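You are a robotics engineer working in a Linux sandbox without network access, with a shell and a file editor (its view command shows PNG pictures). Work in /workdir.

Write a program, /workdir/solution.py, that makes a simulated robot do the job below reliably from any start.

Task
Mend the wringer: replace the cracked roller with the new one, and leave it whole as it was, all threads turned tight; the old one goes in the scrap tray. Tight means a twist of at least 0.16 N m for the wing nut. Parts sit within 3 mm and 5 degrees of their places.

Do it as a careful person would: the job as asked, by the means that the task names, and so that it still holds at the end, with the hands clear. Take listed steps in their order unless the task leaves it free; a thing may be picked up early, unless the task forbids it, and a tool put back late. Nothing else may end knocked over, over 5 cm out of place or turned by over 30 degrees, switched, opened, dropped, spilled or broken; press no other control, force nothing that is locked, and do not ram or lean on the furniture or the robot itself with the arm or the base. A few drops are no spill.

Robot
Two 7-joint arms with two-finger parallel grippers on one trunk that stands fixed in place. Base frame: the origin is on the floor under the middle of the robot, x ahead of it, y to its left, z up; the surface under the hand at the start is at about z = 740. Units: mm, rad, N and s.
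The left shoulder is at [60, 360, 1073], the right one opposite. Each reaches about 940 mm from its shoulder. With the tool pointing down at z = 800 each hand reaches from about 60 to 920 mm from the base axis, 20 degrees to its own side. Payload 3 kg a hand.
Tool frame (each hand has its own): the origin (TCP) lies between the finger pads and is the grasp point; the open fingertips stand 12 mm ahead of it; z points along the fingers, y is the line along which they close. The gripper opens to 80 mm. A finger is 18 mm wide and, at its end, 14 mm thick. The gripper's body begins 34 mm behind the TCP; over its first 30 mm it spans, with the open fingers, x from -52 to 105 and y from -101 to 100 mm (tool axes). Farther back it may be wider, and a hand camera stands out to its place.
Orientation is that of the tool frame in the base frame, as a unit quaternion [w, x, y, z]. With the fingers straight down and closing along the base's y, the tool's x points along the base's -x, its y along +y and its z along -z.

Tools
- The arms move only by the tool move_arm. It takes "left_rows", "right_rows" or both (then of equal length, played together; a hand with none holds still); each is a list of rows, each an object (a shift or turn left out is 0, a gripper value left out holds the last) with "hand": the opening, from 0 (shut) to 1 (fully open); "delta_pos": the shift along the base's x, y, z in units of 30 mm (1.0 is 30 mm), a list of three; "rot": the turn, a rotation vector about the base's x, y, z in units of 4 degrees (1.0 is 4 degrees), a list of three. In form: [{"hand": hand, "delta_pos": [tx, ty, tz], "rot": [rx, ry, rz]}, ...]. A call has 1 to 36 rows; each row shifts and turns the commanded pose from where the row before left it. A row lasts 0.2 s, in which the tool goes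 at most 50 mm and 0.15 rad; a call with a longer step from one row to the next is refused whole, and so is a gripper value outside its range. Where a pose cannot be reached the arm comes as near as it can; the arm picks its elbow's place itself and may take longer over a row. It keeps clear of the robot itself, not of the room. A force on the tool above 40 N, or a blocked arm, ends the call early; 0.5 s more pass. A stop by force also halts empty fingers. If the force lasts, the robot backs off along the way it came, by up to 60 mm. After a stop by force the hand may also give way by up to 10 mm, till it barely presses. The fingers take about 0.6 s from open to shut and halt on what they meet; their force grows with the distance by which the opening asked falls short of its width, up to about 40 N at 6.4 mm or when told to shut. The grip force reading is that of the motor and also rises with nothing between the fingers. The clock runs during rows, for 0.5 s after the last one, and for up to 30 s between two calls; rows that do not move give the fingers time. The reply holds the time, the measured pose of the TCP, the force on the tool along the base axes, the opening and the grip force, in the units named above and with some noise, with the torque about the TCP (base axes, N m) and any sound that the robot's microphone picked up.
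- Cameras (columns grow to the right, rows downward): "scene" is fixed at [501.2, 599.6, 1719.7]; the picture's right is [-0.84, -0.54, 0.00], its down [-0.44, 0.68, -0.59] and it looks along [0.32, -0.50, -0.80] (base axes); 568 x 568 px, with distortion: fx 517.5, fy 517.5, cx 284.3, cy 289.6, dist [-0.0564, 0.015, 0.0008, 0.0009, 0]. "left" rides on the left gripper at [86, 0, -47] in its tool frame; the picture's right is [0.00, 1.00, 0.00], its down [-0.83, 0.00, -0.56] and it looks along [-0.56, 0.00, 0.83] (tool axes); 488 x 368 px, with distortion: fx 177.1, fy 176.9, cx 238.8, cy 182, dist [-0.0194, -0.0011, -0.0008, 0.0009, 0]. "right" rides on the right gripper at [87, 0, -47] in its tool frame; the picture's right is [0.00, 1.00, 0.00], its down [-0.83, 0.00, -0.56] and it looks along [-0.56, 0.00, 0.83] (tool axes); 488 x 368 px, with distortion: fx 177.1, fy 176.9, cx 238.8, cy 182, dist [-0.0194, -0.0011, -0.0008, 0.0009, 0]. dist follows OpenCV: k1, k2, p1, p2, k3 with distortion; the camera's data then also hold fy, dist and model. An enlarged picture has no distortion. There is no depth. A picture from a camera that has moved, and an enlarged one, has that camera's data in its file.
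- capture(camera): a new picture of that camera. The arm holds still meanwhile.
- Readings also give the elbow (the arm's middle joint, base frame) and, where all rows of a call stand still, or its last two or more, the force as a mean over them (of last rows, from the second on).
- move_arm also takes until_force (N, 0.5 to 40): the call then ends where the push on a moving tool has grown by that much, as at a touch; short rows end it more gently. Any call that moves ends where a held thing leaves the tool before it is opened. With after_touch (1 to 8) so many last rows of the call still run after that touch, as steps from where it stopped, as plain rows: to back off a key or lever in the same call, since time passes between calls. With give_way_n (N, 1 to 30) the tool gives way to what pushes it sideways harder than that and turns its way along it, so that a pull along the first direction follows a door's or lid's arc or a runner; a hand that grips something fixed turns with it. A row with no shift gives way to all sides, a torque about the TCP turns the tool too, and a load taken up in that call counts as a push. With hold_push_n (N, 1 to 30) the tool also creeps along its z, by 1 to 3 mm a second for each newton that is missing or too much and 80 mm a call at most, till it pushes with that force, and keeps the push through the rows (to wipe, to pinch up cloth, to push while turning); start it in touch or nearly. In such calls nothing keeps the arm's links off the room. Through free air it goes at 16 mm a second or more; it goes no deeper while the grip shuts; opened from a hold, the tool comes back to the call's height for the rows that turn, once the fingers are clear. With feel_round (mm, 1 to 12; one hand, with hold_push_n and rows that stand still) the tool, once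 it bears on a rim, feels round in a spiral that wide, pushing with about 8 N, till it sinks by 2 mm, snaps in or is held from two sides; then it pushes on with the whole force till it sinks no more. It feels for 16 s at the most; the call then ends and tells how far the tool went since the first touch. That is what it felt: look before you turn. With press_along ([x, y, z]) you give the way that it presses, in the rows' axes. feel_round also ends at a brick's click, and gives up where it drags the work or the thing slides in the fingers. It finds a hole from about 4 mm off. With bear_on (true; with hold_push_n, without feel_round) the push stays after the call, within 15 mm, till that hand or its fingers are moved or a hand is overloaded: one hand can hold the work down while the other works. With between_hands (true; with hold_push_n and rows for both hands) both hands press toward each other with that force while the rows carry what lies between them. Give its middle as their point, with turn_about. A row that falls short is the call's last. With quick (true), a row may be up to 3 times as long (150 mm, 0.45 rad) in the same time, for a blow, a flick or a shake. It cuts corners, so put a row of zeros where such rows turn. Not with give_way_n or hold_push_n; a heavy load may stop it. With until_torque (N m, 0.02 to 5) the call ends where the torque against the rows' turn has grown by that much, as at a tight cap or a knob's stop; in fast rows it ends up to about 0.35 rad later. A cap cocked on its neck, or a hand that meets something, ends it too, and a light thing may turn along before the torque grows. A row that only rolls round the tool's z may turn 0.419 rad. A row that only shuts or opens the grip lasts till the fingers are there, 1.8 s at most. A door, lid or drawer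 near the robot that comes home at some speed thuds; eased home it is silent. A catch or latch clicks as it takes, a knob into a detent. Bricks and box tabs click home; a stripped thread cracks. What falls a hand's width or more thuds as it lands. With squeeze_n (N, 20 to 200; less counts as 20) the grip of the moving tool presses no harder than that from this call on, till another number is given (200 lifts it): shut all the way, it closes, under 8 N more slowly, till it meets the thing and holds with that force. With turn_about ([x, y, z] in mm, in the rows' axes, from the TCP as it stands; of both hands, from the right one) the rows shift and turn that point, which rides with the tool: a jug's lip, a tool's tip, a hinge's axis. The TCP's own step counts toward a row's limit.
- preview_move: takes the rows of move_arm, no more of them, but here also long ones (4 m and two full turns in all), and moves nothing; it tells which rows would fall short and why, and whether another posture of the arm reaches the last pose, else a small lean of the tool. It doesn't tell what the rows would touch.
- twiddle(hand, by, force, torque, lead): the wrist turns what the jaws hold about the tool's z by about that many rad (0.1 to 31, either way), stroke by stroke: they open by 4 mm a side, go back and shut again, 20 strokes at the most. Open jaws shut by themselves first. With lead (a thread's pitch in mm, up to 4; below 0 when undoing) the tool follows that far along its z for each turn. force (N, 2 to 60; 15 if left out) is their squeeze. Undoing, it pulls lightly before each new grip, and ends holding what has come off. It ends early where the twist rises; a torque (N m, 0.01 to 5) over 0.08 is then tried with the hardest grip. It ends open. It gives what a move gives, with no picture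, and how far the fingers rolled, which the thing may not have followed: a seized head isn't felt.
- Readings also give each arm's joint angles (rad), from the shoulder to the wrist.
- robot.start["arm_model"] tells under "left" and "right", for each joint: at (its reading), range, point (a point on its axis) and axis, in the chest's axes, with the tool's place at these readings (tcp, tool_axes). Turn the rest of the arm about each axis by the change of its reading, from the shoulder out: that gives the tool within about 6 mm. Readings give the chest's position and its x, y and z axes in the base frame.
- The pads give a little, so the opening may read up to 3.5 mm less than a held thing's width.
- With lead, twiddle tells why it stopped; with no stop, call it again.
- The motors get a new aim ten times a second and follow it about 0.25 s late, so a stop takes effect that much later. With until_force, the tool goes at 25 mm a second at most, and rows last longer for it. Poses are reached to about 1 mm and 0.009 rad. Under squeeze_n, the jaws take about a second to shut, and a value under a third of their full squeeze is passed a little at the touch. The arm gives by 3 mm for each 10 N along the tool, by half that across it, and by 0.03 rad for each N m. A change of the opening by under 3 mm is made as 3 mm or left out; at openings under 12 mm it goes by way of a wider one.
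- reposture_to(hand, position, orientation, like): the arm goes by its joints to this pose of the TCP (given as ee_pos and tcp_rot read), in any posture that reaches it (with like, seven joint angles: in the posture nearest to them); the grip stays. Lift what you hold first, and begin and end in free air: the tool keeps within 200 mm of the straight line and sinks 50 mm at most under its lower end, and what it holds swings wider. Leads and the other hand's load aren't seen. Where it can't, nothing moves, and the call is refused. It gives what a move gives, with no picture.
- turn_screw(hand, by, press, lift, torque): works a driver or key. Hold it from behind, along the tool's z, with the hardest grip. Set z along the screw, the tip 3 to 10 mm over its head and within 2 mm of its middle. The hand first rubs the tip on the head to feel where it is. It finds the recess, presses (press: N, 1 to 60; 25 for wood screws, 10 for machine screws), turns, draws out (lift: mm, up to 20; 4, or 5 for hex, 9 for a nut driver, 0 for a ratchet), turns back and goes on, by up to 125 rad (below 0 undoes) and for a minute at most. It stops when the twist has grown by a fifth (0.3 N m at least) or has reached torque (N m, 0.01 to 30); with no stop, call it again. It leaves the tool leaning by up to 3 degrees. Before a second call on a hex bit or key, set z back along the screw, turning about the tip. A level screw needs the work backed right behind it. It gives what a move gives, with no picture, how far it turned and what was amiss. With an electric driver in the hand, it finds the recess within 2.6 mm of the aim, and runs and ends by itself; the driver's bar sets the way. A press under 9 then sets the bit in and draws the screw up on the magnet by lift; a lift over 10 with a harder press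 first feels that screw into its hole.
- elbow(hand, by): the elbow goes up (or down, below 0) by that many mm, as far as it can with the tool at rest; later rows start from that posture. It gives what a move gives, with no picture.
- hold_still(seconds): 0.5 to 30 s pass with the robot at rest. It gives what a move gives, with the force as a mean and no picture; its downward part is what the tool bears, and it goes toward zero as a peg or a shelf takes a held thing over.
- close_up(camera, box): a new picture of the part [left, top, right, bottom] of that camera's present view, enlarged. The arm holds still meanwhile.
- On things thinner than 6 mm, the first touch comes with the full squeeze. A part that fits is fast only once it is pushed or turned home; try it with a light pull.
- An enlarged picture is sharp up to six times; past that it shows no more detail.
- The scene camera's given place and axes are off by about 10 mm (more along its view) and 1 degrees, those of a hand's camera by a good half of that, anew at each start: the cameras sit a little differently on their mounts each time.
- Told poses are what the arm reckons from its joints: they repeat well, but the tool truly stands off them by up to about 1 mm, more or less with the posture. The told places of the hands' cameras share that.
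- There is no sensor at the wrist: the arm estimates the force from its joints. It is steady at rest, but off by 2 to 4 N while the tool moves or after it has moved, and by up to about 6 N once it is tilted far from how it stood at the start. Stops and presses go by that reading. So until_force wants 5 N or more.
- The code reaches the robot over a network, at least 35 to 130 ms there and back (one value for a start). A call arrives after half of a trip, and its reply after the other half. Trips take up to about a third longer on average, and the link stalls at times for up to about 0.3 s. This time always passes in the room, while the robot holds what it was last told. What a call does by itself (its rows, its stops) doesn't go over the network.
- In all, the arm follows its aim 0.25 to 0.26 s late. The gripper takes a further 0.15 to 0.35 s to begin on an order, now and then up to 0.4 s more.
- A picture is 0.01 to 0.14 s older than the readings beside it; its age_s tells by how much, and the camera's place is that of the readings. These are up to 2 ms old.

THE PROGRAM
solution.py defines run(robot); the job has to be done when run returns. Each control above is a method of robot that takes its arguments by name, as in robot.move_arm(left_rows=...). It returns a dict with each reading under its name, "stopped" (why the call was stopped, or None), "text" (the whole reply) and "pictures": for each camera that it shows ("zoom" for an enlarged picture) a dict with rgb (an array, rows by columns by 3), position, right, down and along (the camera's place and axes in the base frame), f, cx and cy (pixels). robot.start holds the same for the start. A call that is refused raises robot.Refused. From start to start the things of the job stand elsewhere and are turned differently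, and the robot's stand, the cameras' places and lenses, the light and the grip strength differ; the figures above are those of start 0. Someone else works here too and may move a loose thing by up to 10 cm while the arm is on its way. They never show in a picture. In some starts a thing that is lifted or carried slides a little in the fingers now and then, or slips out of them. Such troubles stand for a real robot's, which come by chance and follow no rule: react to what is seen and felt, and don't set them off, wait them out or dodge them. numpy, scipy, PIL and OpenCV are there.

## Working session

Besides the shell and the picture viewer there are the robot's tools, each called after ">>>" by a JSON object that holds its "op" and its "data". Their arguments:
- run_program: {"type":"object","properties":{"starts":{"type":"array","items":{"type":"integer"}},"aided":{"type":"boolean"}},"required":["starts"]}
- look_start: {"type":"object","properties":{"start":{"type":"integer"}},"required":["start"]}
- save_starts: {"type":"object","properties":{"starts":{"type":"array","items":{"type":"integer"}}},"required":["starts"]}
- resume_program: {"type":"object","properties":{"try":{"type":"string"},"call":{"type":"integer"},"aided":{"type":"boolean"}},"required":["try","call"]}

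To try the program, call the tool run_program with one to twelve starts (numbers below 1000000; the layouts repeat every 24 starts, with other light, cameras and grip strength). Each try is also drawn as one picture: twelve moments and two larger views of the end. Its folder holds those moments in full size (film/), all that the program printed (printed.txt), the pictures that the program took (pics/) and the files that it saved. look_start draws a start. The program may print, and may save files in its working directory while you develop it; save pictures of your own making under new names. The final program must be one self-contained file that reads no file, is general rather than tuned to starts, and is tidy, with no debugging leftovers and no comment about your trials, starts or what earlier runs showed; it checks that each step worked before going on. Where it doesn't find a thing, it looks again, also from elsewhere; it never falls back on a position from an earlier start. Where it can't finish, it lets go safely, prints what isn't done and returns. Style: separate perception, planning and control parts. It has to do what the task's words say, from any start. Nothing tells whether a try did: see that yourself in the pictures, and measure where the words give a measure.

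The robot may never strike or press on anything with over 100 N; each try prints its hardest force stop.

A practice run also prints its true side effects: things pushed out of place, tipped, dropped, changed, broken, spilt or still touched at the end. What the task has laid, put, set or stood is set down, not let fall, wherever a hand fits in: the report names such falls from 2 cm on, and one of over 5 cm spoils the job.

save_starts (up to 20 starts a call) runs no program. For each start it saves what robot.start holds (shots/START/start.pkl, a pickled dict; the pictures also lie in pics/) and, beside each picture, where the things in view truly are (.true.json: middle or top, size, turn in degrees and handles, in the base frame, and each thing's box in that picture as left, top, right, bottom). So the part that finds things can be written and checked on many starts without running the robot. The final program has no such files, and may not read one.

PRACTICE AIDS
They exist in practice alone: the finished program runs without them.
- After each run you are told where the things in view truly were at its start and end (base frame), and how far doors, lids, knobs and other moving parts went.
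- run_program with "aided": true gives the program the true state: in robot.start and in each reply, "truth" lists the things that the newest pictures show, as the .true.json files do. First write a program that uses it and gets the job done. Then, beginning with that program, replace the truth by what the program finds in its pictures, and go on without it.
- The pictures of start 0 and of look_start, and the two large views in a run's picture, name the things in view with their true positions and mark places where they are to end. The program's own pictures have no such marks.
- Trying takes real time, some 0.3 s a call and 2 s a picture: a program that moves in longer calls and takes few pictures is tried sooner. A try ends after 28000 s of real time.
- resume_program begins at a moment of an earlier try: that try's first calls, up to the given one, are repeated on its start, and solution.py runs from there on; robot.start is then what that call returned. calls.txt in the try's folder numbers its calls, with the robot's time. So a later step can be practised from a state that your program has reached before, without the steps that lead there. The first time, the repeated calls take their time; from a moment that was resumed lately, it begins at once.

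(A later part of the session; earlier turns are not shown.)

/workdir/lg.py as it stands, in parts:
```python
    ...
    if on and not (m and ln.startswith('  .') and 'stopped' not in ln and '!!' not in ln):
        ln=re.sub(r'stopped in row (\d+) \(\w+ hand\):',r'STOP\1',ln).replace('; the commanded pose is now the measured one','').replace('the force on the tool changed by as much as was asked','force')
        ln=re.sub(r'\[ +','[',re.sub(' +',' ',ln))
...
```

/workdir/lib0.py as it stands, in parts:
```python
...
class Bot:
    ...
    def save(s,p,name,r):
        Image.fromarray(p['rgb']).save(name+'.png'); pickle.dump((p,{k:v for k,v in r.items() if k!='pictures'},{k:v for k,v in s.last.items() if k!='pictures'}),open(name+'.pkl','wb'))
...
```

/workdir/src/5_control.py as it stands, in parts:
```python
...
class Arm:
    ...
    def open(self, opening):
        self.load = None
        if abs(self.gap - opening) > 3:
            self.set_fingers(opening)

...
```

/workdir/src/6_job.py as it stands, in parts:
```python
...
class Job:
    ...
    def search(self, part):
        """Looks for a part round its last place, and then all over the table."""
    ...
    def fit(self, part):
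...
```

```bash
cd /workdir; f() { sed -E 's/ j7=\S+//; s/ Tz\S+//; s/stopped in row/STOP/; s/the force on the tool changed.*/touch/; s/ n[0-9]+ [0-9.]+s$//' | grep -vE "sightings \w+ q=0.[0-5]" | cut -c1-150; }; grep -B8 -A22 "Setback.*STOP\|Setback.*held thing" runs/037_start103/log.txt | f; echo ======; grep CAL runs/037_start106/log.txt;  grep -B32 -A14 "does not go in" runs/037_start106/log.txt | f;  grep -B6 -A8 "not on the tip" runs/037_start106/log.txt | f
```

```text
  .416 t728 l n2 [606.8 325.6 754.3] y-150.0 F[-1.1  0.1  0.4] g63.8 
  .417 t730 l n1 [606.8 325.7 754.3] y-150.0 F[-1.1  0.2  0.3] g39.5 
  .418 t733 l n12 [606.6 326.5 778.8] y-150.0 F[-0.5  0.1 -1.4] g39.5 
  fit100 inspect_grip nut q=0.89 [602.0 323.7 772.8|119.6 p-19.3 r70.6] from [601.6 324.5 773.3|120.2 p-16.4 r73.6]
  .420 t737 l n14 [613.5 319.4 791.5] y-147.4 F[ 1.   1.1 -1. ] g39.5 
  fit101 inspect_grip nut q=0.99 [615.3 320.9 782.6|104.9 p-8.0 r24.9] from [615.5 321.0 783.6|105.0 p-8.0 r25.8]
  .422 t739 l n2 [613.5 319.4 792.7] y-147.4 F[ 1.   0.5 -1.3] g39.5 
  .423 t742 l n15 [612.8 319.9 755.2] y-147.0 F[0.3 0.2 1.4] g27.7 STOP 14 (left hand): the held thing left the tool; the commanded pose is now the me
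Setback (screw on the left wing nut): STOP 14 (left hand): the held thing left the tool; the commanded pose is now the measured one.
  .424 t743 l n4 [612.5 319.6 785.1] y-147.1 F[ 0.8 -0.3 -1.1] g16.2 
  .425 t745 l n4 [613.8 319.4 793. ] y-147.1 F[ 0.  -0.2 -1.7] g16.2 
  fit102 inspect_grip nut q=0.76 [615.6 320.5 780.2|130.8 p0.9 r22.6] from [615.9 321.1 783.7|105.0 p-7.4 r23.7]
  .427 t747 l n6 [613.7 323.5 795.8] y-172.9 F[ 0.4 -0.2 -0.6] g16.2 
  .428 t751 l n15 [613.1 323.2 757.8] y-172.8 F[ 0.   2.4 -0.1] g16.2 STOP 15 (left hand): touch
  .429 t752 l n2 [613.1 323.2 758.8] y-172.8 F[ 0.6  2.2 -0.9] g16.2 
  .430 t753 l n1 [613.1 323.2 758.8] y-172.8 F[ 0.6  2.2 -0.7] g28.1 
  .431 t755 l n7 [599.2 321.9 761.8] y-172.8 F[ 1.8  1.8 -1.2] g28.1 
  .432 t757 l n6 [546.2 322.1 806.8] y-172.8 F[ 0.   2.  -1.7] g28.1 
  .434 t764 l n30 [549.  319.1 971.3] y-0.1 F[ 0.2  1.2 -1. ] g28.1 
  fit103 sightings nut q=0.92 [617.1 321.4 747.6|166.7 p0.1 r-0.4] from [611.6 322.5 750.7|140.0 p0.0 r0.0]
  fit109 sightings nut q=0.63 [813.7 263.5 748.1|-8.0 p-0.2 r0.4] from [815.6 272.5 750.7|20.0 p0.0 r0.0]
  .440 t774 l n13 [611.5 333.2 846.4] y-70.0 F[-0.7  0.4  0. ] g28.1 
  fit112 <genexpr> nut q=0.93 [616.3 321.1 750.1|166.7 p0.5 r1.0] from [617.1 321.4 747.6|166.7 p0.1 r-0.4]
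  .442 t776 l n1 [611.5 333.3 846.5] y-70.0 F[-0.7  0.4  0. ] g40.1 
======
CAL q=0.89 [770.3 48.1 737.1|90.1 p-0.1 r-0.1] [1.47, -1.43, 5.86, -0.41, -0.03, -0.53]
CAL q=0.89 [770.7 49.3 741.4|90.2 p-0.0 r-0.1] [-0.73, -0.39, -8.91, -0.07, 0.19, -0.39]
  fit52 inspect_grip roller q=0.89 [770.7 48.4 919.2|90.0 p0.1 r-6.2] from [771.6 48.4 919.4|90.0 p0.1 r-6.2]
  .276 t504 l n2 [770.2  37.4 920.2] y-90.2 F[ 1.   0.5 -5. ] g43.4 
  .278 t509 r n17 [ 764.8 -121.9 1006.2] y85.2 F[-0.9 -0.4  0. ] g55.5 
  .281 t512 r n13 [ 621.9 -132.4 1027.9] y25.0 F[-0.8  0.5 -0.1] g55.5 
  fit53 sight roller q=0.76 [771.1 48.9 920.7|89.9 p-0.0 r-6.2] from [770.2 48.4 918.9|89.9 p0.1 r-6.2]
  .283 t514 l n3 [769.8  37.8 904.7] y-90.2 F[ 0.2  0.3 -5. ] g43.4 
  .284 t518 l n23 [769.4  38.4 851.2] y-89.6 F[ 2.   2.1 -3.2] g43.1 STOP 17 (left hand): touch
  .285 t519 l n10 [769.4  38.4 851.1] y-89.6 F[ 0.8  0.7 -3.1] g43.1 STOP 5 (left hand): touch
  .286 t520 l n4 [769.4  37.3 905.8] y-89.7 F[-0.6  0.1 -4.7] g43.1 
  .287 t522 l n2 [769.5  37.3 904.7] y-90.2 F[-0.3  0.  -4.6] g43.1 
  .288 t524 l n23 [769.8  38.  885.6] y-90.1 F[ 1.5  0.4 -4.9] g43.1 STOP 7 (left hand): touch
  .289 t525 l n3 [770.2  37.4 906.3] y-90.2 F[-0.4 -0.1 -6.7] g43.1 
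  .290 t526 l n2 [769.   36.  904.8] y-89.7 F[-0.4  0.2 -5.9] g43.1 
  .291 t528 l n24 [769.5  36.7 874. ] y-89.3 F[-0.1  0.2 -3.5] g43.1 STOP 10 (left hand): touch
  .292 t530 l n16 [769.5  36.4 873.3] y-89.3 F[ 1.4  0.1 -2.7] g43.1 STOP 3 (left hand): touch
  .293 t531 l n3 [768.5  36.2 906.7] y-89.8 F[ 0.4 -0.8 -5.3] g43.1 
  .294 t532 l n2 [768.   36.5 905. ] y-90.2 F[-1.1 -0.4 -4.4] g43.1 
  .295 t535 l n24 [767.9  37.2 873.9] y-90.1 F[-0.5  0.8 -4.1] g43.1 STOP 10 (left hand): touch
  .296 t536 l n16 [768.7  36.6 873.7] y-89.7 F[ 0.3  1.3 -2.8] g43.1 STOP 4 (left hand): touch
  .297 t537 l n3 [768.1  36.8 906.5] y-90.0 F[-0.9 -0.4 -5.3] g43.1 
  .298 t538 l n2 [769.2  36.7 904.9] y-89.7 F[-3.3 -2.2 -4. ] g43.1 
  .299 t541 l n24 [769.6  38.6 876.9] y-89.9 F[-2.8  0.1 -5.7] g43.1 STOP 9 (left hand): touch
  .300 t542 l n17 [769.8  38.  876. ] y-89.8 F[-2.   0.9 -6.1] g43.1 STOP 3 (left hand): touch
  .301 t543 l n3 [770.4  37.5 906.8] y-90.3 F[-0.1 -0.8 -4.6] g43.1 
  .302 t544 l n2 [769.4  38.7 906. ] y-90.3 F[ 0.1 -0.4 -3.9] g43.1 
  .303 t548 l n24 [769.5  38.6 858.5] y-89.9 F[-1.4 -0.2 -3.7] g43.1 STOP 15 (left hand): touch
  .304 t549 l n12 [769.4  38.5 857.7] y-89.9 F[-1.5 -0.5 -4.3] g43.1 STOP 4 (left hand): touch
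  .305 t550 l n4 [769.5  38.7 906.7] y-90.3 F[-0.7 -0.7 -5.1] g43.1 
  .306 t552 l n2 [769.8  35.2 905. ] y-90.3 F[-0.6 -0.4 -6.7] g43.1 
  .307 t554 l n24 [769.7  35.9 877.2] y-89.6 F[-0.6  0.3 -5.4] g43.1 STOP 9 (left hand): touch
  .308 t555 l n17 [769.4  36.2 873.5] y-89.5 F[ 1.7  0.6 -4.6] g43.1 STOP 4 (left hand): touch
  .309 t557 l n3 [768.7  36.2 906.5] y-89.9 F[-1.5  1.1 -5.5] g43.4 
Setback (fit the new roller): the new roller does not go in.
  .310 t558 l n4 [769.4  35.6 937.1] y-90.3 F[-1.1 -0.1 -4.7] g43.4 
  .311 t560 l n4 [769.8  37.1 918.8] y-90.3 F[-0.2 -0.4 -6. ] g43.4 
  fit54 inspect_grip roller q=0.95 [770.5 47.8 915.0|88.8 p-15.9 r-6.4] from [772.1 48.5 919.7|89.8 p0.1 r-6.3]
  .313 t562 l n4 [770.5  37.2 919.9] y-90.6 F[ 1.3 -0.5 -5.3] g43.4 
  .315 t565 r n12 [ 764.6 -139.3  993. ] y85.0 F[-1.2 -0.2  0.2] g55.5 
  .318 t568 r n11 [ 621.7 -132.9 1027.1] y25.4 F[-1.2 -0.9 -2. ] g55.5 
  fit55 sight roller q=0.74 [771.2 48.4 921.8|90.3 p0.0 r-6.2] from [770.0 48.6 919.2|90.3 p-0.2 r-6.2]
  .320 t570 l n3 [770.1  37.1 903.7] y-90.6 F[ 0.3 -1.2 -4.6] g43.4 
  .321 t572 l n23 [770.4  37.7 880.5] y-90.3 F[-0.1  1.4 -4.9] g43.1 STOP 8 (left hand): touch
  .322 t573 l n3 [769.9  36.8 906.8] y-90.9 F[-0.5  0.2 -6.6] g43.1 
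  .323 t574 l n2 [769.9  38.6 903.4] y-90.9 F[-0.1  0.2 -5.9] g43.1 
  .324 t579 l n23 [769.5  38.4 842.5] y-91.0 F[ 1.9 -2.  -2.3] g43.1 STOP 20 (left hand): touch
  .325 t580 l n1 [769.6  38.5 842.6] y-90.8 F[-0.1 -0.3  0.3] g55.2 
  .326 t582 l n6 [762.2  18.1 909. ] y-91.0 F[ 0.  -0.1 -1.2] g55.2 
  .399 t710 l n12 [664.  185.6 778. ] y-30.1 F[-0.4  0.  -0.7] g17.1 
  fit68 inspect_grip nut q=0.89 [664.3 184.8 772.6|149.9 p0.1 r0.4] from [664.1 186.1 772.9|150.0 p0.1 r0.1]
  .401 t718 l n30 [767.7 181.6 955.1] y76.0 F[-0.1  0.8 -1.8] g17.1 
  fit69 inspect_grip nut q=0.94 [767.9 181.6 949.6|-103.7 p-0.7 r-0.1] from [767.9 181.2 949.9|-103.8 p-0.0 r-0.0]
  .403 t719 l n2 [768.3 181.1 955.9] y76.1 F[-0.3  1.  -2. ] g17.1 
  .404 t722 l n14 [768.3 181.1 934.6] y76.1 F[ 0.  -0.8 -0.9] g17.1 STOP 10 (left hand): touch
Setback (screw on the left wing nut): the left wing nut is not on the tip of its stud.
  .405 t723 l n4 [768.  180.5 964.3] y76.1 F[-0.2 -0.9 -1.3] g17.1 
  .406 t725 l n4 [768.5 180.5 955.5] y75.6 F[ 0.2 -1.3 -1.1] g17.1 
  fit70 inspect_grip nut q=0.96 [768.6 179.9 950.4|-104.3 p0.8 r-0.0] from [768.7 180.2 950.1|-104.2 p0.4 r-0.1]
  .408 t726 l n2 [768.7 181.4 955.4] y75.6 F[ 0.3 -2.  -0.6] g17.1 
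  .409 t729 l n14 [769.  180.8 934.5] y75.6 F[ 0.9 -0.6 -0.4] g17.1 STOP 10 (left hand): touch
  .410 t737 l n35 [769.8 182.9 934. ] y166.0 F[ 2.5  2.7 -0.3] g17.1 
  .411 t738 l n2 [769.8 182.9 934.1] y165.9 F[ 4.7  2.1 -7.1] g17.1 
  .412 t739 l n1 [769.8 182.9 934.1] y165.9 F[2.9 3.  0. ] g17.1 
```

```bash
cd /workdir; ls runs/037_start96 | grep -v fit; cat > /tmp/st.py <<'EOF'
import glob,re
for d in sorted(glob.glob('/workdir/runs/02[4-9]*')+glob.glob('/workdir/runs/03[0-7]*')):
    try: L=open(d+'/log.txt').read()
    except: continue
    out=d[14:]
    cal=re.findall(r'CAL q=\S+ \[(\S+) (\S+) (\S+)\|(\S+)',L)
    if len(cal)<2: continue
    y0=round(float(cal[0][1])/50)*50
    out+=' cal '+' '.join(f"{float(c[1])-y0:+.1f}" for c in cal)
    for name in ('new roller','bearing yoke','pressure bar'):
        m=re.search(r'STEP \d+ fit the '+name+r'(.*?)(STEP|\Z)',L,re.S)
        if not m: continue
        b=m.group(1); i=b.find(' sight ')
        if i<0: continue
        n=len(re.findall(r'stopped in row',b[i:])); who=re.findall(r' ([lr]) n\d+',b[:i])[-1]
        s=re.findall(r' sight \w+ q=\S+ \[(\S+) (\S+) .*?from \[(\S+) (\S+)',b); tr=re.search(r'truth \[\(\[(\S+), (\S+),',b)
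        out+=f" | {name[-4:]} w{who} n{n} d{float(s[0][1])-float(s[0][3]):+.1f} after{float(s[-1][1])-(float(cal[0][1])+float(cal[1][1]))/2:+.1f}"+(f" T{float(tr.group(2))-y0:+.0f}" if tr else '')
    print(out)
EOF
python3 /tmp/st.py
```

```text
calls.txt
film
film.png
log.txt
pics
printed.txt
solution.py
state1.pkl
state10.pkl
state11.pkl
state12.pkl
state13.pkl
state14.pkl
state2.pkl
state3.pkl
state4.pkl
state5.pkl
state6.pkl
state7.pkl
state8.pkl
state9.pkl
024_start24 cal -0.5 -0.6
024_start25 cal +0.6 +0.0
024_start29 cal +0.3 +0.4
024_start30 cal +0.2 -0.6
025_start26 cal -0.6 -0.4
025_start27 cal +0.9 +0.3
025_start30 cal +0.0 -0.5
025_start31 cal -1.4 -1.2
026_start24 cal -0.6 -0.6 | ller wr n3 d+0.1 after-1.0 T-1 | yoke wr n2 d-0.5 after+0.7 T+0
026_start25 cal +0.6 +0.2
026_start26 cal -0.6 -0.2 | ller wr n1 d-3.3 after-1.0 T+0 | yoke wr n9 d+1.2 after+0.7
026_start27 cal +0.9 +0.2 | ller wr n1 d+2.0 after-0.5 T+0 | yoke wr n4 d-0.1 after-0.5 T+0 |  bar wl n1 d-0.3 after-0.2 T+0
026_start28 cal -0.6 -1.5 | ller wr n1 d-2.1 after-0.4 T-1 |  bar wl n1 d-1.9 after+0.7 T+1
026_start29 cal +0.4 +0.7 | ller wr n1 d+0.5 after-1.4 T-1 | yoke wr n1 d+0.0 after-0.1 T-1 |  bar wr n1 d+0.3 after+0.5 T+0
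026_start30 cal +0.1 -0.5
026_start31 cal -1.6 -1.2
026_start32 cal +0.2 +1.5 | ller wr n14 d+3.0 after-1.2 T-1
026_start33 cal -1.6 -0.6
031_start74 cal +0.4 +0.7 | ller wr n1 d+1.1 after-1.5 | yoke wr n2 d+0.6 after+0.5 |  bar wr n2 d-0.3 after+0.8
031_start76 cal +0.0 -0.3 | ller wr n1 d-0.4 after-0.8 | yoke wr n1 d-1.1 after+0.2 |  bar wl n1 d-2.4 after+0.2
031_start82 cal -0.4 +0.4 | ller wr n1 d-1.4 after-0.5 | yoke wr n1 d+1.6 after+0.4 |  bar wr n1 d-0.6 after-0.1
031_start83 cal -0.4 -0.4
031_start85 cal +0.1 -0.1 | ller wr n1 d+2.3 after-0.9 | yoke wr n1 d+1.0 after+0.1 |  bar wr n1 d-0.9 after-0.1
031_start87 cal -0.1 -0.9 | ller wr n1 d-1.0 after-0.7 | yoke wl n3 d-0.4 after+0.4 |  bar wr n1 d+0.6 after+0.5
031_start88 cal -0.4 +0.1 | ller wr n1 d-0.2 after-0.5 | yoke wl n1 d-0.8 after-0.1 |  bar wl n2 d-3.2 after+0.4
031_start90 cal +1.0 +0.1 | ller wr n1 d+0.6 after+0.1 | yoke wl n3 d+0.0 after-0.8 |  bar wl n1 d-0.4 after-0.3
031_start91 cal -0.9 -0.9 | ller wr n1 d-0.9 after+0.0 | yoke wl n1 d-1.4 after+0.3 |  bar wl n3 d-1.4 after-0.1
031_start92 cal +0.0 +0.5 | ller wr n1 d-0.7 after-3.5 | yoke wl n3 d-0.9 after-0.3 |  bar wl n1 d-1.4 after+0.3
031_start94 cal +0.5 +0.1 | ller wr n2 d-0.1 after-1.5 | yoke wl n3 d-0.6 after-0.8 |  bar wl n1 d+0.6 after+0.7
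031_start95 cal +0.6 -1.2 | ller wr n1 d+0.5 after-1.9 | yoke wl n1 d+0.3 after+0.2 |  bar wl n2 d-2.5 after+0.5
034_start24 cal -0.7 -0.6
034_start29 cal +0.4 +0.5
034_start30 cal +0.0 -0.6
034_start83 cal -0.4 -0.4
037_start100 cal -0.4 +0.0 | ller wr n8 d+1.2 after+0.2 | yoke wr n1 d-0.4 after-0.2 |  bar wl n1 d-0.4 after-0.7
037_start101 cal -0.2 +0.5 | ller wr n1 d-3.0 after-1.1 | yoke wr n1 d+1.2 after+0.2 |  bar wr n4 d-0.7 after+0.4
037_start102 cal -1.0 -0.3 | ller wr n1 d-0.7 after-2.0
037_start103 cal +0.7 +0.5 | ller wr n4 d+2.3 after-0.4 | yoke wl n1 d-1.9 after+0.0 |  bar wl n2 d-0.9 after+0.3
037_start104 cal -0.2 -0.6
037_start105 cal -0.2 -0.2 | ller wr n1 d-7.0 after+0.3 | yoke wl n1 d-0.8 after+0.3 |  bar wl n1 d-2.0 after+0.4
037_start106 cal -1.9 -0.7 | ller wr n15 d+0.5 after+1.2 | yoke wr n1 d-3.4 after-0.1 |  bar wr n1 d-1.3 after+0.1
037_start107 cal +0.2 -0.5 | ller wr n2 d-0.1 after-0.8 | yoke wr n1 d-2.8 after-0.2 |  bar wl n3 d-3.2 after-0.7
037_start96 cal +1.1 +0.2 | ller wr n1 d-0.3 after+0.0 | yoke wr n1 d-0.1 after+0.2 |  bar wl n1 d+0.6 after-0.2
037_start97 cal -1.2 -1.4 | ller wr n1 d+1.6 after-0.7 | yoke wl n1 d-1.4 after-0.2 |  bar wl n1 d-3.4 after+0.7
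037_start98 cal +0.7 +0.0 | ller wr n1 d-1.4 after-1.6 | yoke wr n1 d+0.2 after+0.4 |  bar wr n1 d+2.0 after-0.4
037_start99 cal +0.2 -0.7 | ller wr n2 d+2.6 after+0.0 | yoke wr n1 d+0.2 after+0.2 |  bar wl n1 d+0.7 after-0.2
```

```bash
cd /workdir; grep -E " sight roller" runs/037_start106/log.txt runs/037_start102/log.txt runs/037_start98/log.txt | cut -c1-140; python3 - <<'EOF'
from PIL import Image
import re
ims=[]
for d in ('106','102'):
    n=re.search(r'fit(\d+) sight roller',open(f'runs/037_start{d}/log.txt').read()).group(1)
    ims.append(Image.open(f'runs/037_start{d}/fit{n}.jpg'))
M=Image.new('RGB',(976,744))
for k,i in enumerate(ims): M.paste(i,(0,372*k))
M.resize((1464,1116),Image.LANCZOS).save('v/y.png')
EOF
```

```text
runs/037_start106/log.txt:  fit53 sight roller q=0.76 [771.1 48.9 920.7|89.9 p-0.0 r-6.2] from [770.2 48.4 918.9|89.9 p0.1 r-6.2] n1 0.1s
runs/037_start106/log.txt:  fit55 sight roller q=0.74 [771.2 48.4 921.8|90.3 p0.0 r-6.2] from [770.0 48.6 919.2|90.3 p-0.2 r-6.2] n1 0.1s
runs/037_start106/log.txt:  fit56 sight roller q=1.00 [770.0 49.9 844.0|90.1 p0.3 r-6.2] from [770.0 49.7 844.2|90.0 p0.7 r-6.1] n1 0.1s
runs/037_start102/log.txt:  fit54 sight roller q=0.70 [770.1 48.7 919.7|-90.0 p-1.1 r6.2] from [769.9 49.4 919.2|-90.0 p-0.1 r6.2] n1 0.1s
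runs/037_start102/log.txt:  fit55 sight roller q=1.00 [770.0 47.4 844.1|-90.0 p0.1 r6.1] from [770.0 49.3 843.6|-90.0 p0.1 r6.1] n1 0.1s
runs/037_start98/log.txt:  fit53 sight roller q=0.72 [771.8 48.7 918.7|89.8 p0.4 r-5.9] from [771.0 50.1 919.7|89.7 p0.1 r-5.9] n1 0.1s
runs/037_start98/log.txt:  fit54 sight roller q=0.99 [771.3 48.8 844.5|89.9 p0.1 r-6.1] from [771.2 49.9 844.7|89.9 p0.1 r-6.1] n1 0.1s
```

View /workdir/v/y.png

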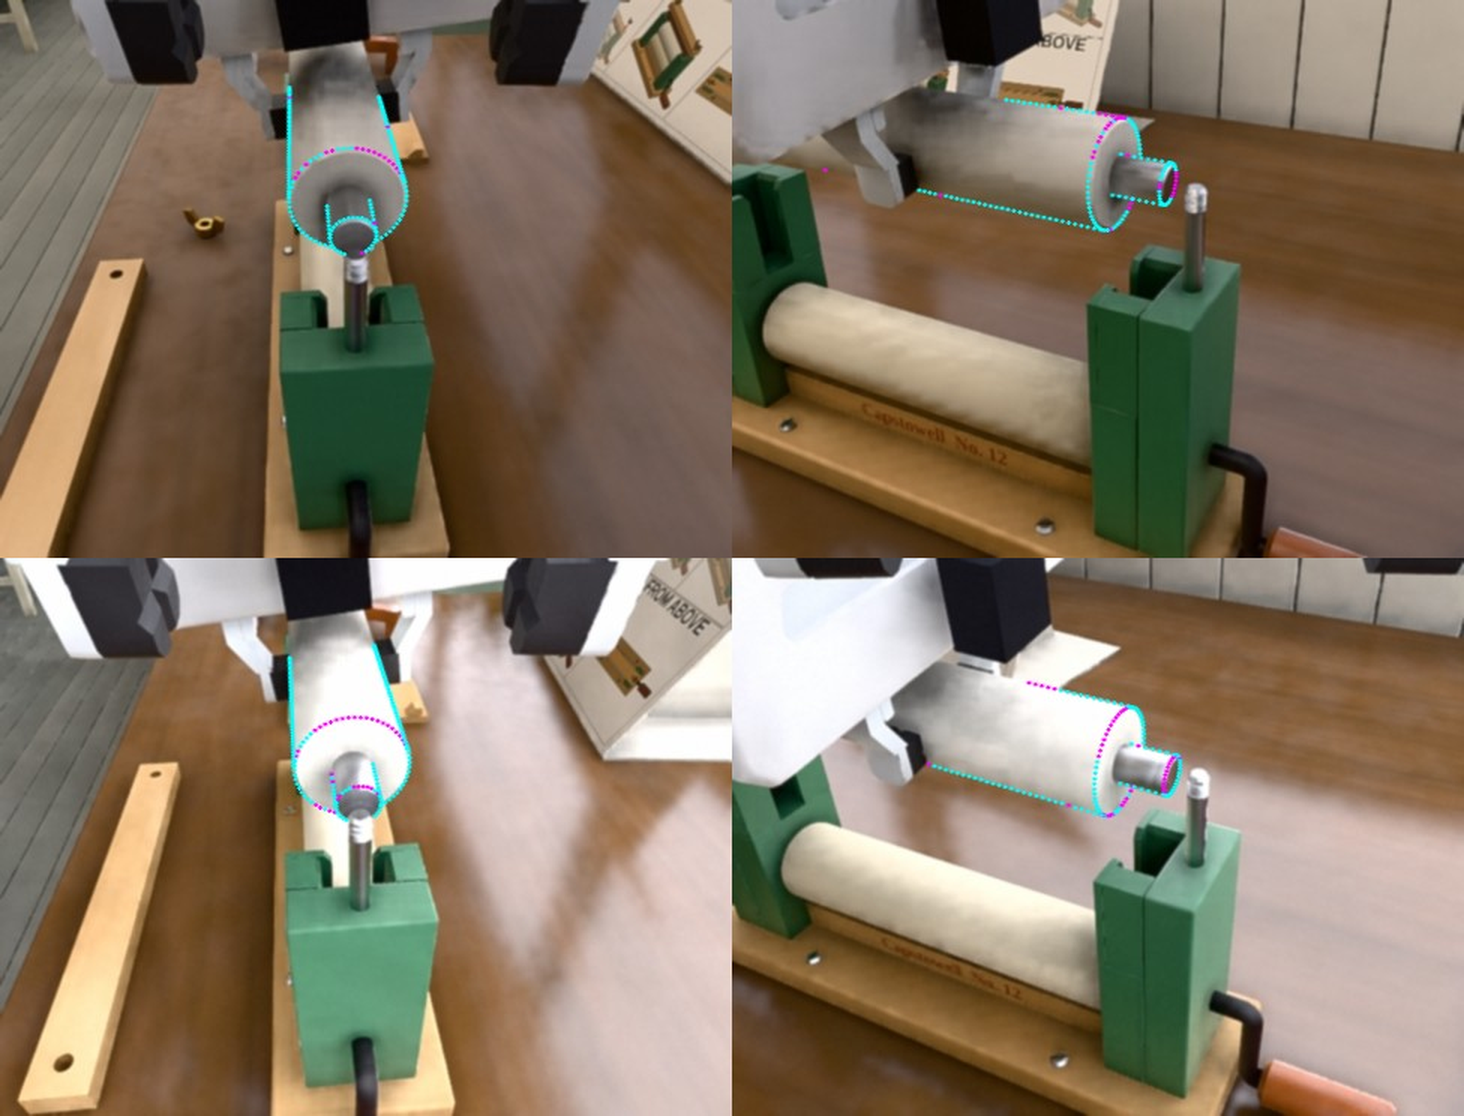

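```bash
cd /workdir; wc -l src/*; cat src/1_geometry.py src/2_parts.py
```

```text
  219 src/1_geometry.py
  166 src/2_parts.py
  330 src/3_perception.py
  522 src/4_planning.py
  162 src/5_control.py
  675 src/6_job.py
 2074 total
"""Mend a wringer: take it apart, swap the cracked roller for the new one, and build it up again.

Lengths are in mm and angles in degrees. A pose is a 4 x 4 matrix in the base frame. In a
part's own frame, x runs along the part and z points up.
"""
import functools
import itertools
from dataclasses import dataclass

import cv2
import numpy as np
from scipy.ndimage import binary_fill_holes, distance_transform_edt
from scipy.spatial.transform import Rotation


class Setback(Exception):
    """An attempt went wrong, and may be made again."""


class Failure(Exception):
    """The job cannot be finished."""


# ======================================================================================
# Geometry
# ======================================================================================

X, Y, Z = np.eye(3)
IDENTITY = np.eye(4)


def make_pose(position, rotation):
    pose = IDENTITY.copy()
    pose[:3, :3], pose[:3, 3] = rotation, position
    return pose


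def shift(x=0.0, y=0.0, z=0.0):
    return make_pose((x, y, z), np.eye(3))


def from_twist(twist):
    return make_pose(twist[:3], Rotation.from_rotvec(twist[3:], degrees=True).as_matrix())


def to_twist(pose):
    return np.r_[pose[:3, 3], Rotation.from_matrix(pose[:3, :3]).as_rotvec(degrees=True)]


def turn(axis, angle):
    return from_twist(np.r_[0, 0, 0, angle * axis])


def inverse(pose):
    return make_pose(-pose[:3, :3].T @ pose[:3, 3], pose[:3, :3].T)


def transform(pose, points):
    return np.asarray(points, float) @ pose[:3, :3].T + pose[:3, 3]


def place_of(pose):
    return pose[:3, 3].copy()


def blend(first, second, share):
    return first @ from_twist(share * to_twist(inverse(first) @ second))


def raised(pose, height):
    return shift(z=height) @ pose


def backed(tool, distance):
    return tool @ shift(z=-distance)


def heading(pose):
    """The direction of a pose's x axis, seen from above."""
    return np.degrees(np.arctan2(pose[1, 0], pose[0, 0]))


def angle_between(first, second):
    return np.degrees(np.arccos(np.clip(first @ second, -1, 1)))


def slant(pose):
    return angle_between(pose[:3, 2], Z)


def separation(first, second):
    return np.linalg.norm(place_of(first) - place_of(second))


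def wrap(angle, period=360.0):
    return (angle + period / 2) % period - period / 2


def unit(vectors):
    return vectors / np.maximum(np.linalg.norm(vectors, axis=-1, keepdims=True), 1e-9)


def prism(polygon, span, pose=IDENTITY):
    """The two rings of corners of a convex, counter-clockwise polygon drawn out along z."""
    return transform(pose, [np.c_[polygon, np.full(len(polygon), z)] for z in span])


def box(xs, ys, zs):
    (x0, x1), (y0, y1) = sorted(xs), sorted(ys)
    return prism([(x0, y0), (x1, y0), (x1, y1), (x0, y1)], zs)


def cylinder(radius, span, pose=IDENTITY):
    angles = np.linspace(0, 2 * np.pi, 32, endpoint=False)
    return prism(radius * np.c_[np.cos(angles), np.sin(angles)], span, pose)


def rounded_rectangle(length, width, radius):
    centres = np.array([(1, 1), (-1, 1), (-1, -1), (1, -1)]) * (length / 2 - radius, width / 2 - radius)
    angles = np.radians(90 * np.arange(4)[:, None] + np.linspace(0, 90, 5))
    return (centres[:, None] + radius * np.dstack([np.cos(angles), np.sin(angles)])).reshape(-1, 2)


class Shape:
    """A union of prisms, kept as the planes of their faces and as their edges."""

    def __init__(self, prisms, grain=12):
        self.prisms = prisms
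        normals, anchors, starts, ends, faces, self.first_faces = [], [], [], [], [], []
        for bottom, top in prisms:
            first, count = len(normals), len(bottom)
            this, after = np.arange(count), np.roll(np.arange(count), -1)
            up = unit(top[0] - bottom[0])
            self.first_faces.append(first)
            normals += [*unit(np.cross(bottom[after] - bottom, up)), -up, up]
            anchors += [*bottom, bottom[0], top[0]]
            starts += [*bottom, *top, *bottom[after]]
            ends += [*bottom[after], *top[after], *top[after]]
            faces += [*(first + np.c_[np.tile(this, 3), np.r_[np.repeat([count, count + 1], count), after]])]
        self.normals, self.starts, self.faces = np.array(normals), np.array(starts), np.array(faces)
        self.offsets = (self.normals * anchors).sum(1)
        self.spans = np.array(ends) - self.starts
        self.sharp = (self.normals[self.faces[:, 0]] * self.normals[self.faces[:, 1]]).sum(1) < 0.85
        self.skeleton = np.r_[self.starts[::2], self.edge_points(self.sharp, grain)[0]]
        self.radius = np.linalg.norm(self.starts, axis=1).max()
        self.bounds = self.starts.min(0), self.starts.max(0)

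    def bottom(self, pose):
        return transform(pose, self.starts)[:, 2].min()

    def resting(self, roll):
        """The pose in which the shape, rolled about its x axis, touches the plane z = 0."""
        return raised(turn(X, roll), -self.bottom(turn(X, roll)))

    def distances(self, points):
        """About how far each point lies outside each prism; negative inside."""
        return np.maximum.reduceat(points @ self.normals.T - self.offsets, self.first_faces, axis=-1)

    def clearance(self, points):
        """How far the nearest of some points lies outside the shape; too little if that is over 30."""
        outside = np.maximum.reduce([*(self.bounds[0] - points).T, *(points - self.bounds[1]).T])
        near = outside < 30
        if near.any():
            outside[near] = self.distances(points[near]).min(1)
        return outside.min()

    def edge_points(self, chosen, spacing):
        """Points along the chosen edges, each with the stretch of edge that it stands for."""
        starts, spans = self.starts[chosen], self.spans[chosen]
        counts = np.ceil(np.linalg.norm(spans, axis=1) / spacing).astype(int)
        edge = np.repeat(np.arange(len(counts)), counts)
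        index = np.arange(counts.sum()) - np.repeat(np.cumsum(counts) - counts, counts)
        steps = spans[edge] / counts[edge, None]
        return starts[edge] + steps * (index[:, None] + 0.5), steps

    def outline(self, eye, spacing):
        """Points on the silhouette and the creases that face an eye, but not on seams."""
        facing = (self.normals @ eye > self.offsets)[self.faces]
        points, steps = self.edge_points((facing[:, 0] != facing[:, 1]) | (self.sharp & facing[:, 0]), spacing)
        alone = (self.distances(points) < 0.2).sum(1) == 1
        return points[alone], steps[alone]

    def hides(self, eye, points):
        """Which points lie behind the shape, seen from an eye."""
        rate = ((points - eye) @ self.normals.T).astype(np.float32)
        rate[np.abs(rate) < 1e-6] = 1e-6
        crossing = (self.offsets - 0.15 - self.normals @ eye).astype(np.float32) / rate
        enter = np.maximum.reduceat(np.where(rate < 0, crossing, 0), self.first_faces, axis=1)
        leave = np.minimum.reduceat(np.where(rate > 0, crossing, 1), self.first_faces, axis=1)
        return (enter < np.minimum(leave, 1)).any(1)


class Thing:
    """A shape and where it is."""

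    def __init__(self, shape, pose):
        self.shape, self.pose = shape, pose

    def points(self):
        return transform(self.pose, self.shape.skeleton)

    def bottom(self):
        return self.shape.bottom(self.pose)

    def distance(self, points):
        return self.shape.distances(transform(inverse(self.pose), points)).min(-1)

    def hides(self, eye, points):
        to_local = inverse(self.pose)
        return self.shape.hides(transform(to_local, eye), transform(to_local, points))

    def gap_to(self, other):
        """About how much room there is between two things; exact only when it is small."""
        apart = separation(self.pose, other.pose) - self.shape.radius - other.shape.radius
        if apart > 30:
            return apart
        relative = inverse(self.pose) @ other.pose
        return min(self.shape.clearance(transform(relative, other.shape.skeleton)),
                   other.shape.clearance(transform(inverse(relative), self.shape.skeleton)))


# ======================================================================================
# The things of the job
# ======================================================================================

TABLE_HEIGHT = 740.0
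BOTH = (1, -1)
LYING = turn(Y, 90)
STUD_X, STUD_TOP, POST_TOP, ROLLER_SEAT = 134.0, 182.0, 140.0, 104.0
THREAD_PITCH = 1.25

FRAME = Shape(
    [box((-160, 160), (-45, 45), (0, 16)), cylinder(22, (-100, 100), shift(z=60) @ LYING)]
    + [solid for end in BOTH for solid in (
        box((end * 124, end * 144), (-28, 28), (16.3, POST_TOP)),
        box((end * 102, end * 124), (-28, 28), (16.3, 96)),
        cylinder(4, (POST_TOP, STUD_TOP - 0.7), shift(end * STUD_X)))]
    + [solid for end in BOTH for side in BOTH for solid in (
        box((end * 106, end * 124), (side * 15.5, side * 28), (96, POST_TOP)),
        box((end * 102, end * 106), (side * 9, side * 28), (96, POST_TOP)))])
CRANK = Shape([box((-175, -145), (-9, 9), (12, 68)), box((-240, -170), (-14, 14), (6, 38))])


@dataclass(frozen=True, eq=False)
class Kind:
    """What is known of a sort of part."""

    shape: Shape
    tint: tuple                 # weights of log red, green and blue by which it stands out from the table
    patch: tuple                # length, width and height of the area that shows this tint from above
    rests: tuple = (0,)         # the rolls about its x axis at which it can lie on the table
    rights_at: float = 8.0      # the greatest roll from which it safely rocks back upright
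    width: float = 0.0          # between the fingers
    grip_heights: tuple = ()    # of the grasp point above its origin, the best first
    grip_span: int = 0          # how far from its middle it can be gripped
    lift_span: int = 0          # how far from its middle it can be lifted
    entry: float = 0.0          # how far above its seat it is clear of the wringer
    round: bool = False
    rim: Shape = None           # what shows in pictures, if its shape does not


ROLLER_SHAPE = Shape([cylinder(22, (-100, 100), LYING), cylinder(8, (-122, 122), LYING)])
NEW_ROLLER, OLD_ROLLER = (
    Kind(ROLLER_SHAPE, tint, (200, 42, 22), width=44, grip_heights=(1, 4, 7), grip_span=84, lift_span=36,
         entry=58, round=True)
    for tint in ((0, 0.2, 0.8), (0, 1.5, -1)))
YOKE = Kind(
    Shape([box((-107, 107), (-11, 11), (7, 23))]
          + [box((end * 107, end * 123), (-13, 13), (-23, 23)) for end in BOTH]),
    (1.6, -0.9, -0.3), (246, 22, 35), rests=(0, 90, 180), rights_at=13, width=22, grip_heights=(14,),
    grip_span=96, lift_span=96, entry=28)
BAR = Kind(
    Shape([box((-152, 152), (-17, 17), (-8, 8))]
          + [cylinder(5, (8.25, 8.26), shift(end * STUD_X)) for end in BOTH]),
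    (1, 0.5, -0.6), (304, 34, 16), width=34, grip_heights=(5, 7.5), grip_span=132, lift_span=132, entry=24)
NUT = Kind(
    Shape([cylinder(9, (-11, 0)), cylinder(4.6, (0.25, 0.26))]
          + [prism([(7, -8.5), (18.2, -2.9), (21.2, 9.4), (13.2, 11.3), (7, -0.5)], (-2, 2),
                   turn(Z, angle) @ turn(X, 90)) for angle in (0, 180)]),
    (-1.2, 2.6, -1), (20, 14, 11), rests=(0, 90, 122), rights_at=38, width=18, grip_heights=(1.8, 3.2, 4.6), entry=7)
TRAY = Kind(
    Shape([box((-133, 133), (side * 47.5, side * 49.5), (0, 24)) for side in BOTH]
          + [box((end * 142.5, end * 144.5), (-38, 38), (0, 24)) for end in BOTH]),
    (-1, 0, 1), (286, 96, 18), rim=Shape([prism(rounded_rectangle(290, 100, 14), (23, 24))]))
RACK = Kind(Shape([box((-75, 75), (-72, 72), (0, 8))]), (1, 0.5, -0.6), (146, 146, 8))


class Part(Thing):
    """A loose thing. Its seat is its pose in the wringer's frame when that is whole."""

    def __init__(self, name, kind, seat=None):
        super().__init__(kind.shape, None)
        self.name, self.kind, self.seat = name, kind, seat
        self.outline = kind.rim or kind.shape
        self.lost = False


class World:
    """Everything that has been found so far."""

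    def __init__(self):
        self.frame, self.crank = Thing(FRAME, None), Thing(CRANK, None)
        self.nuts = [Part(f"{name} wing nut", NUT, shift(end * STUD_X, 0, 186))
                     for name, end in (("left", 1), ("right", -1))]
        self.bar = Part("pressure bar", BAR, shift(z=166))
        self.yoke = Part("bearing yoke", YOKE, shift(z=135))
        self.old_roller = Part("cracked roller", OLD_ROLLER, shift(z=ROLLER_SEAT))
        self.new_roller = Part("new roller", NEW_ROLLER, shift(z=ROLLER_SEAT))
        self.tray = Part("scrap tray", TRAY)
        self.rack = Part("rack", RACK)
        self.built_in = [*self.nuts, self.bar, self.yoke, self.old_roller]
        self.parts = [*self.built_in, self.new_roller]
        self.table = None
        self.kept_free = []

    @property
    def table_height(self):
        return TABLE_HEIGHT if self.frame.pose is None else self.frame.pose[2, 3]

    def things(self, *without):
        every = [self.frame, self.crank, *self.parts, self.tray, self.rack]
        return [thing for thing in every if thing.pose is not None and thing not in without]

    def whole_wringer(self):
        """The shape of the wringer as it stands at first."""
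        return Shape(FRAME.prisms + [transform(part.seat, solid)
                                     for part in self.built_in for solid in part.shape.prisms])

    def set_wringer(self, pose):
        self.frame.pose = self.crank.pose = pose
        for part in self.built_in:
            part.pose = self.seat_of(part)

    def seat_of(self, part):
        return self.frame.pose @ part.seat

    def floors(self, part):
        """The heights of the level faces that a part may have come to lie on."""
        over_bar = part.kind is NUT and self.is_seated(self.bar) and part.gap_to(self.bar) < 90
        return [self.table_height] + ([self.bar.pose[2, 3] + 8] if over_bar else [])

    def perches(self, part):
        """The poses of a part that has fallen onto its seat: in it, or caught on top by one end or both."""
        if part.kind is NUT:
            return [raised(pose, height) for pose in self.destinations(part) for height in (0, NUT.entry)]
        height = min(part.kind.entry, POST_TOP + 8 - ROLLER_SEAT)
        return [raised(self.seat_of(part), share * height) @ turn(Y, end * np.degrees(height / 246))
                for share, end in ((0, 0), (0.5, 1), (0.5, -1), (1, 0))]

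    def destinations(self, part):
        """The poses that will do for a part at the end, the best first."""
        if part is self.old_roller:
            return [self.tray.pose @ shift(x, 0, 26) for x in (0, 10, -10)]
        return [self.seat_of(part) @ turn(Z, angle) for angle in ((0, 60, 120) if part.kind is NUT else (0,))]

    def is_seated(self, part):
        if part.seat is None:
            return False
        error = inverse(self.seat_of(part)) @ part.pose
        askew = angle_between(np.abs(error[:3, 0]), X) > 2.5 or (slant(error) > 8 and not part.kind.round)
        return np.linalg.norm(place_of(error) * (0.5, 0.7, 1)) < 2.8 and not askew

    def can_rest(self, part, pose, doubt):
        """Whether a pose is over the table, and not in it, in the wringer or in another part."""
        middle = place_of(pose)
        sunk = max(self.table_height - part.shape.bottom(pose), -Thing(part.shape, pose).gap_to(self.frame))
        taken = any(other.distance(middle) < 0 for other in self.things(part, self.tray, self.rack))
        return sunk < doubt and not taken and self.table.margin(middle) > -80

    def on_stud(self, nut):
        x, y, z = place_of(nut.pose) - place_of(self.seat_of(nut))
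        return np.hypot(x, y) < 4 and -3 < z < NUT.entry + 3 and slant(nut.pose) < 10

    def is_aside(self, part):
        """Whether a part lies clear of the wringer and of the tray."""
        low = part.bottom() < self.table_height + 12
        return low and min(part.gap_to(self.frame), part.gap_to(self.tray)) > 2 and not self.in_tray(part)

    def neighbours(self, part):
        """The parts that lie on the table close to one, the nearest first."""
        loose = [other for other in self.parts if other is not part and self.is_aside(other)]
        return sorted((other for other in loose if other.distance(part.points()).min() < 100), key=part.gap_to)

    def in_tray(self, part):
        return bool((np.abs(transform(inverse(self.tray.pose), part.points())) < (146, 51, 54)).all())
```

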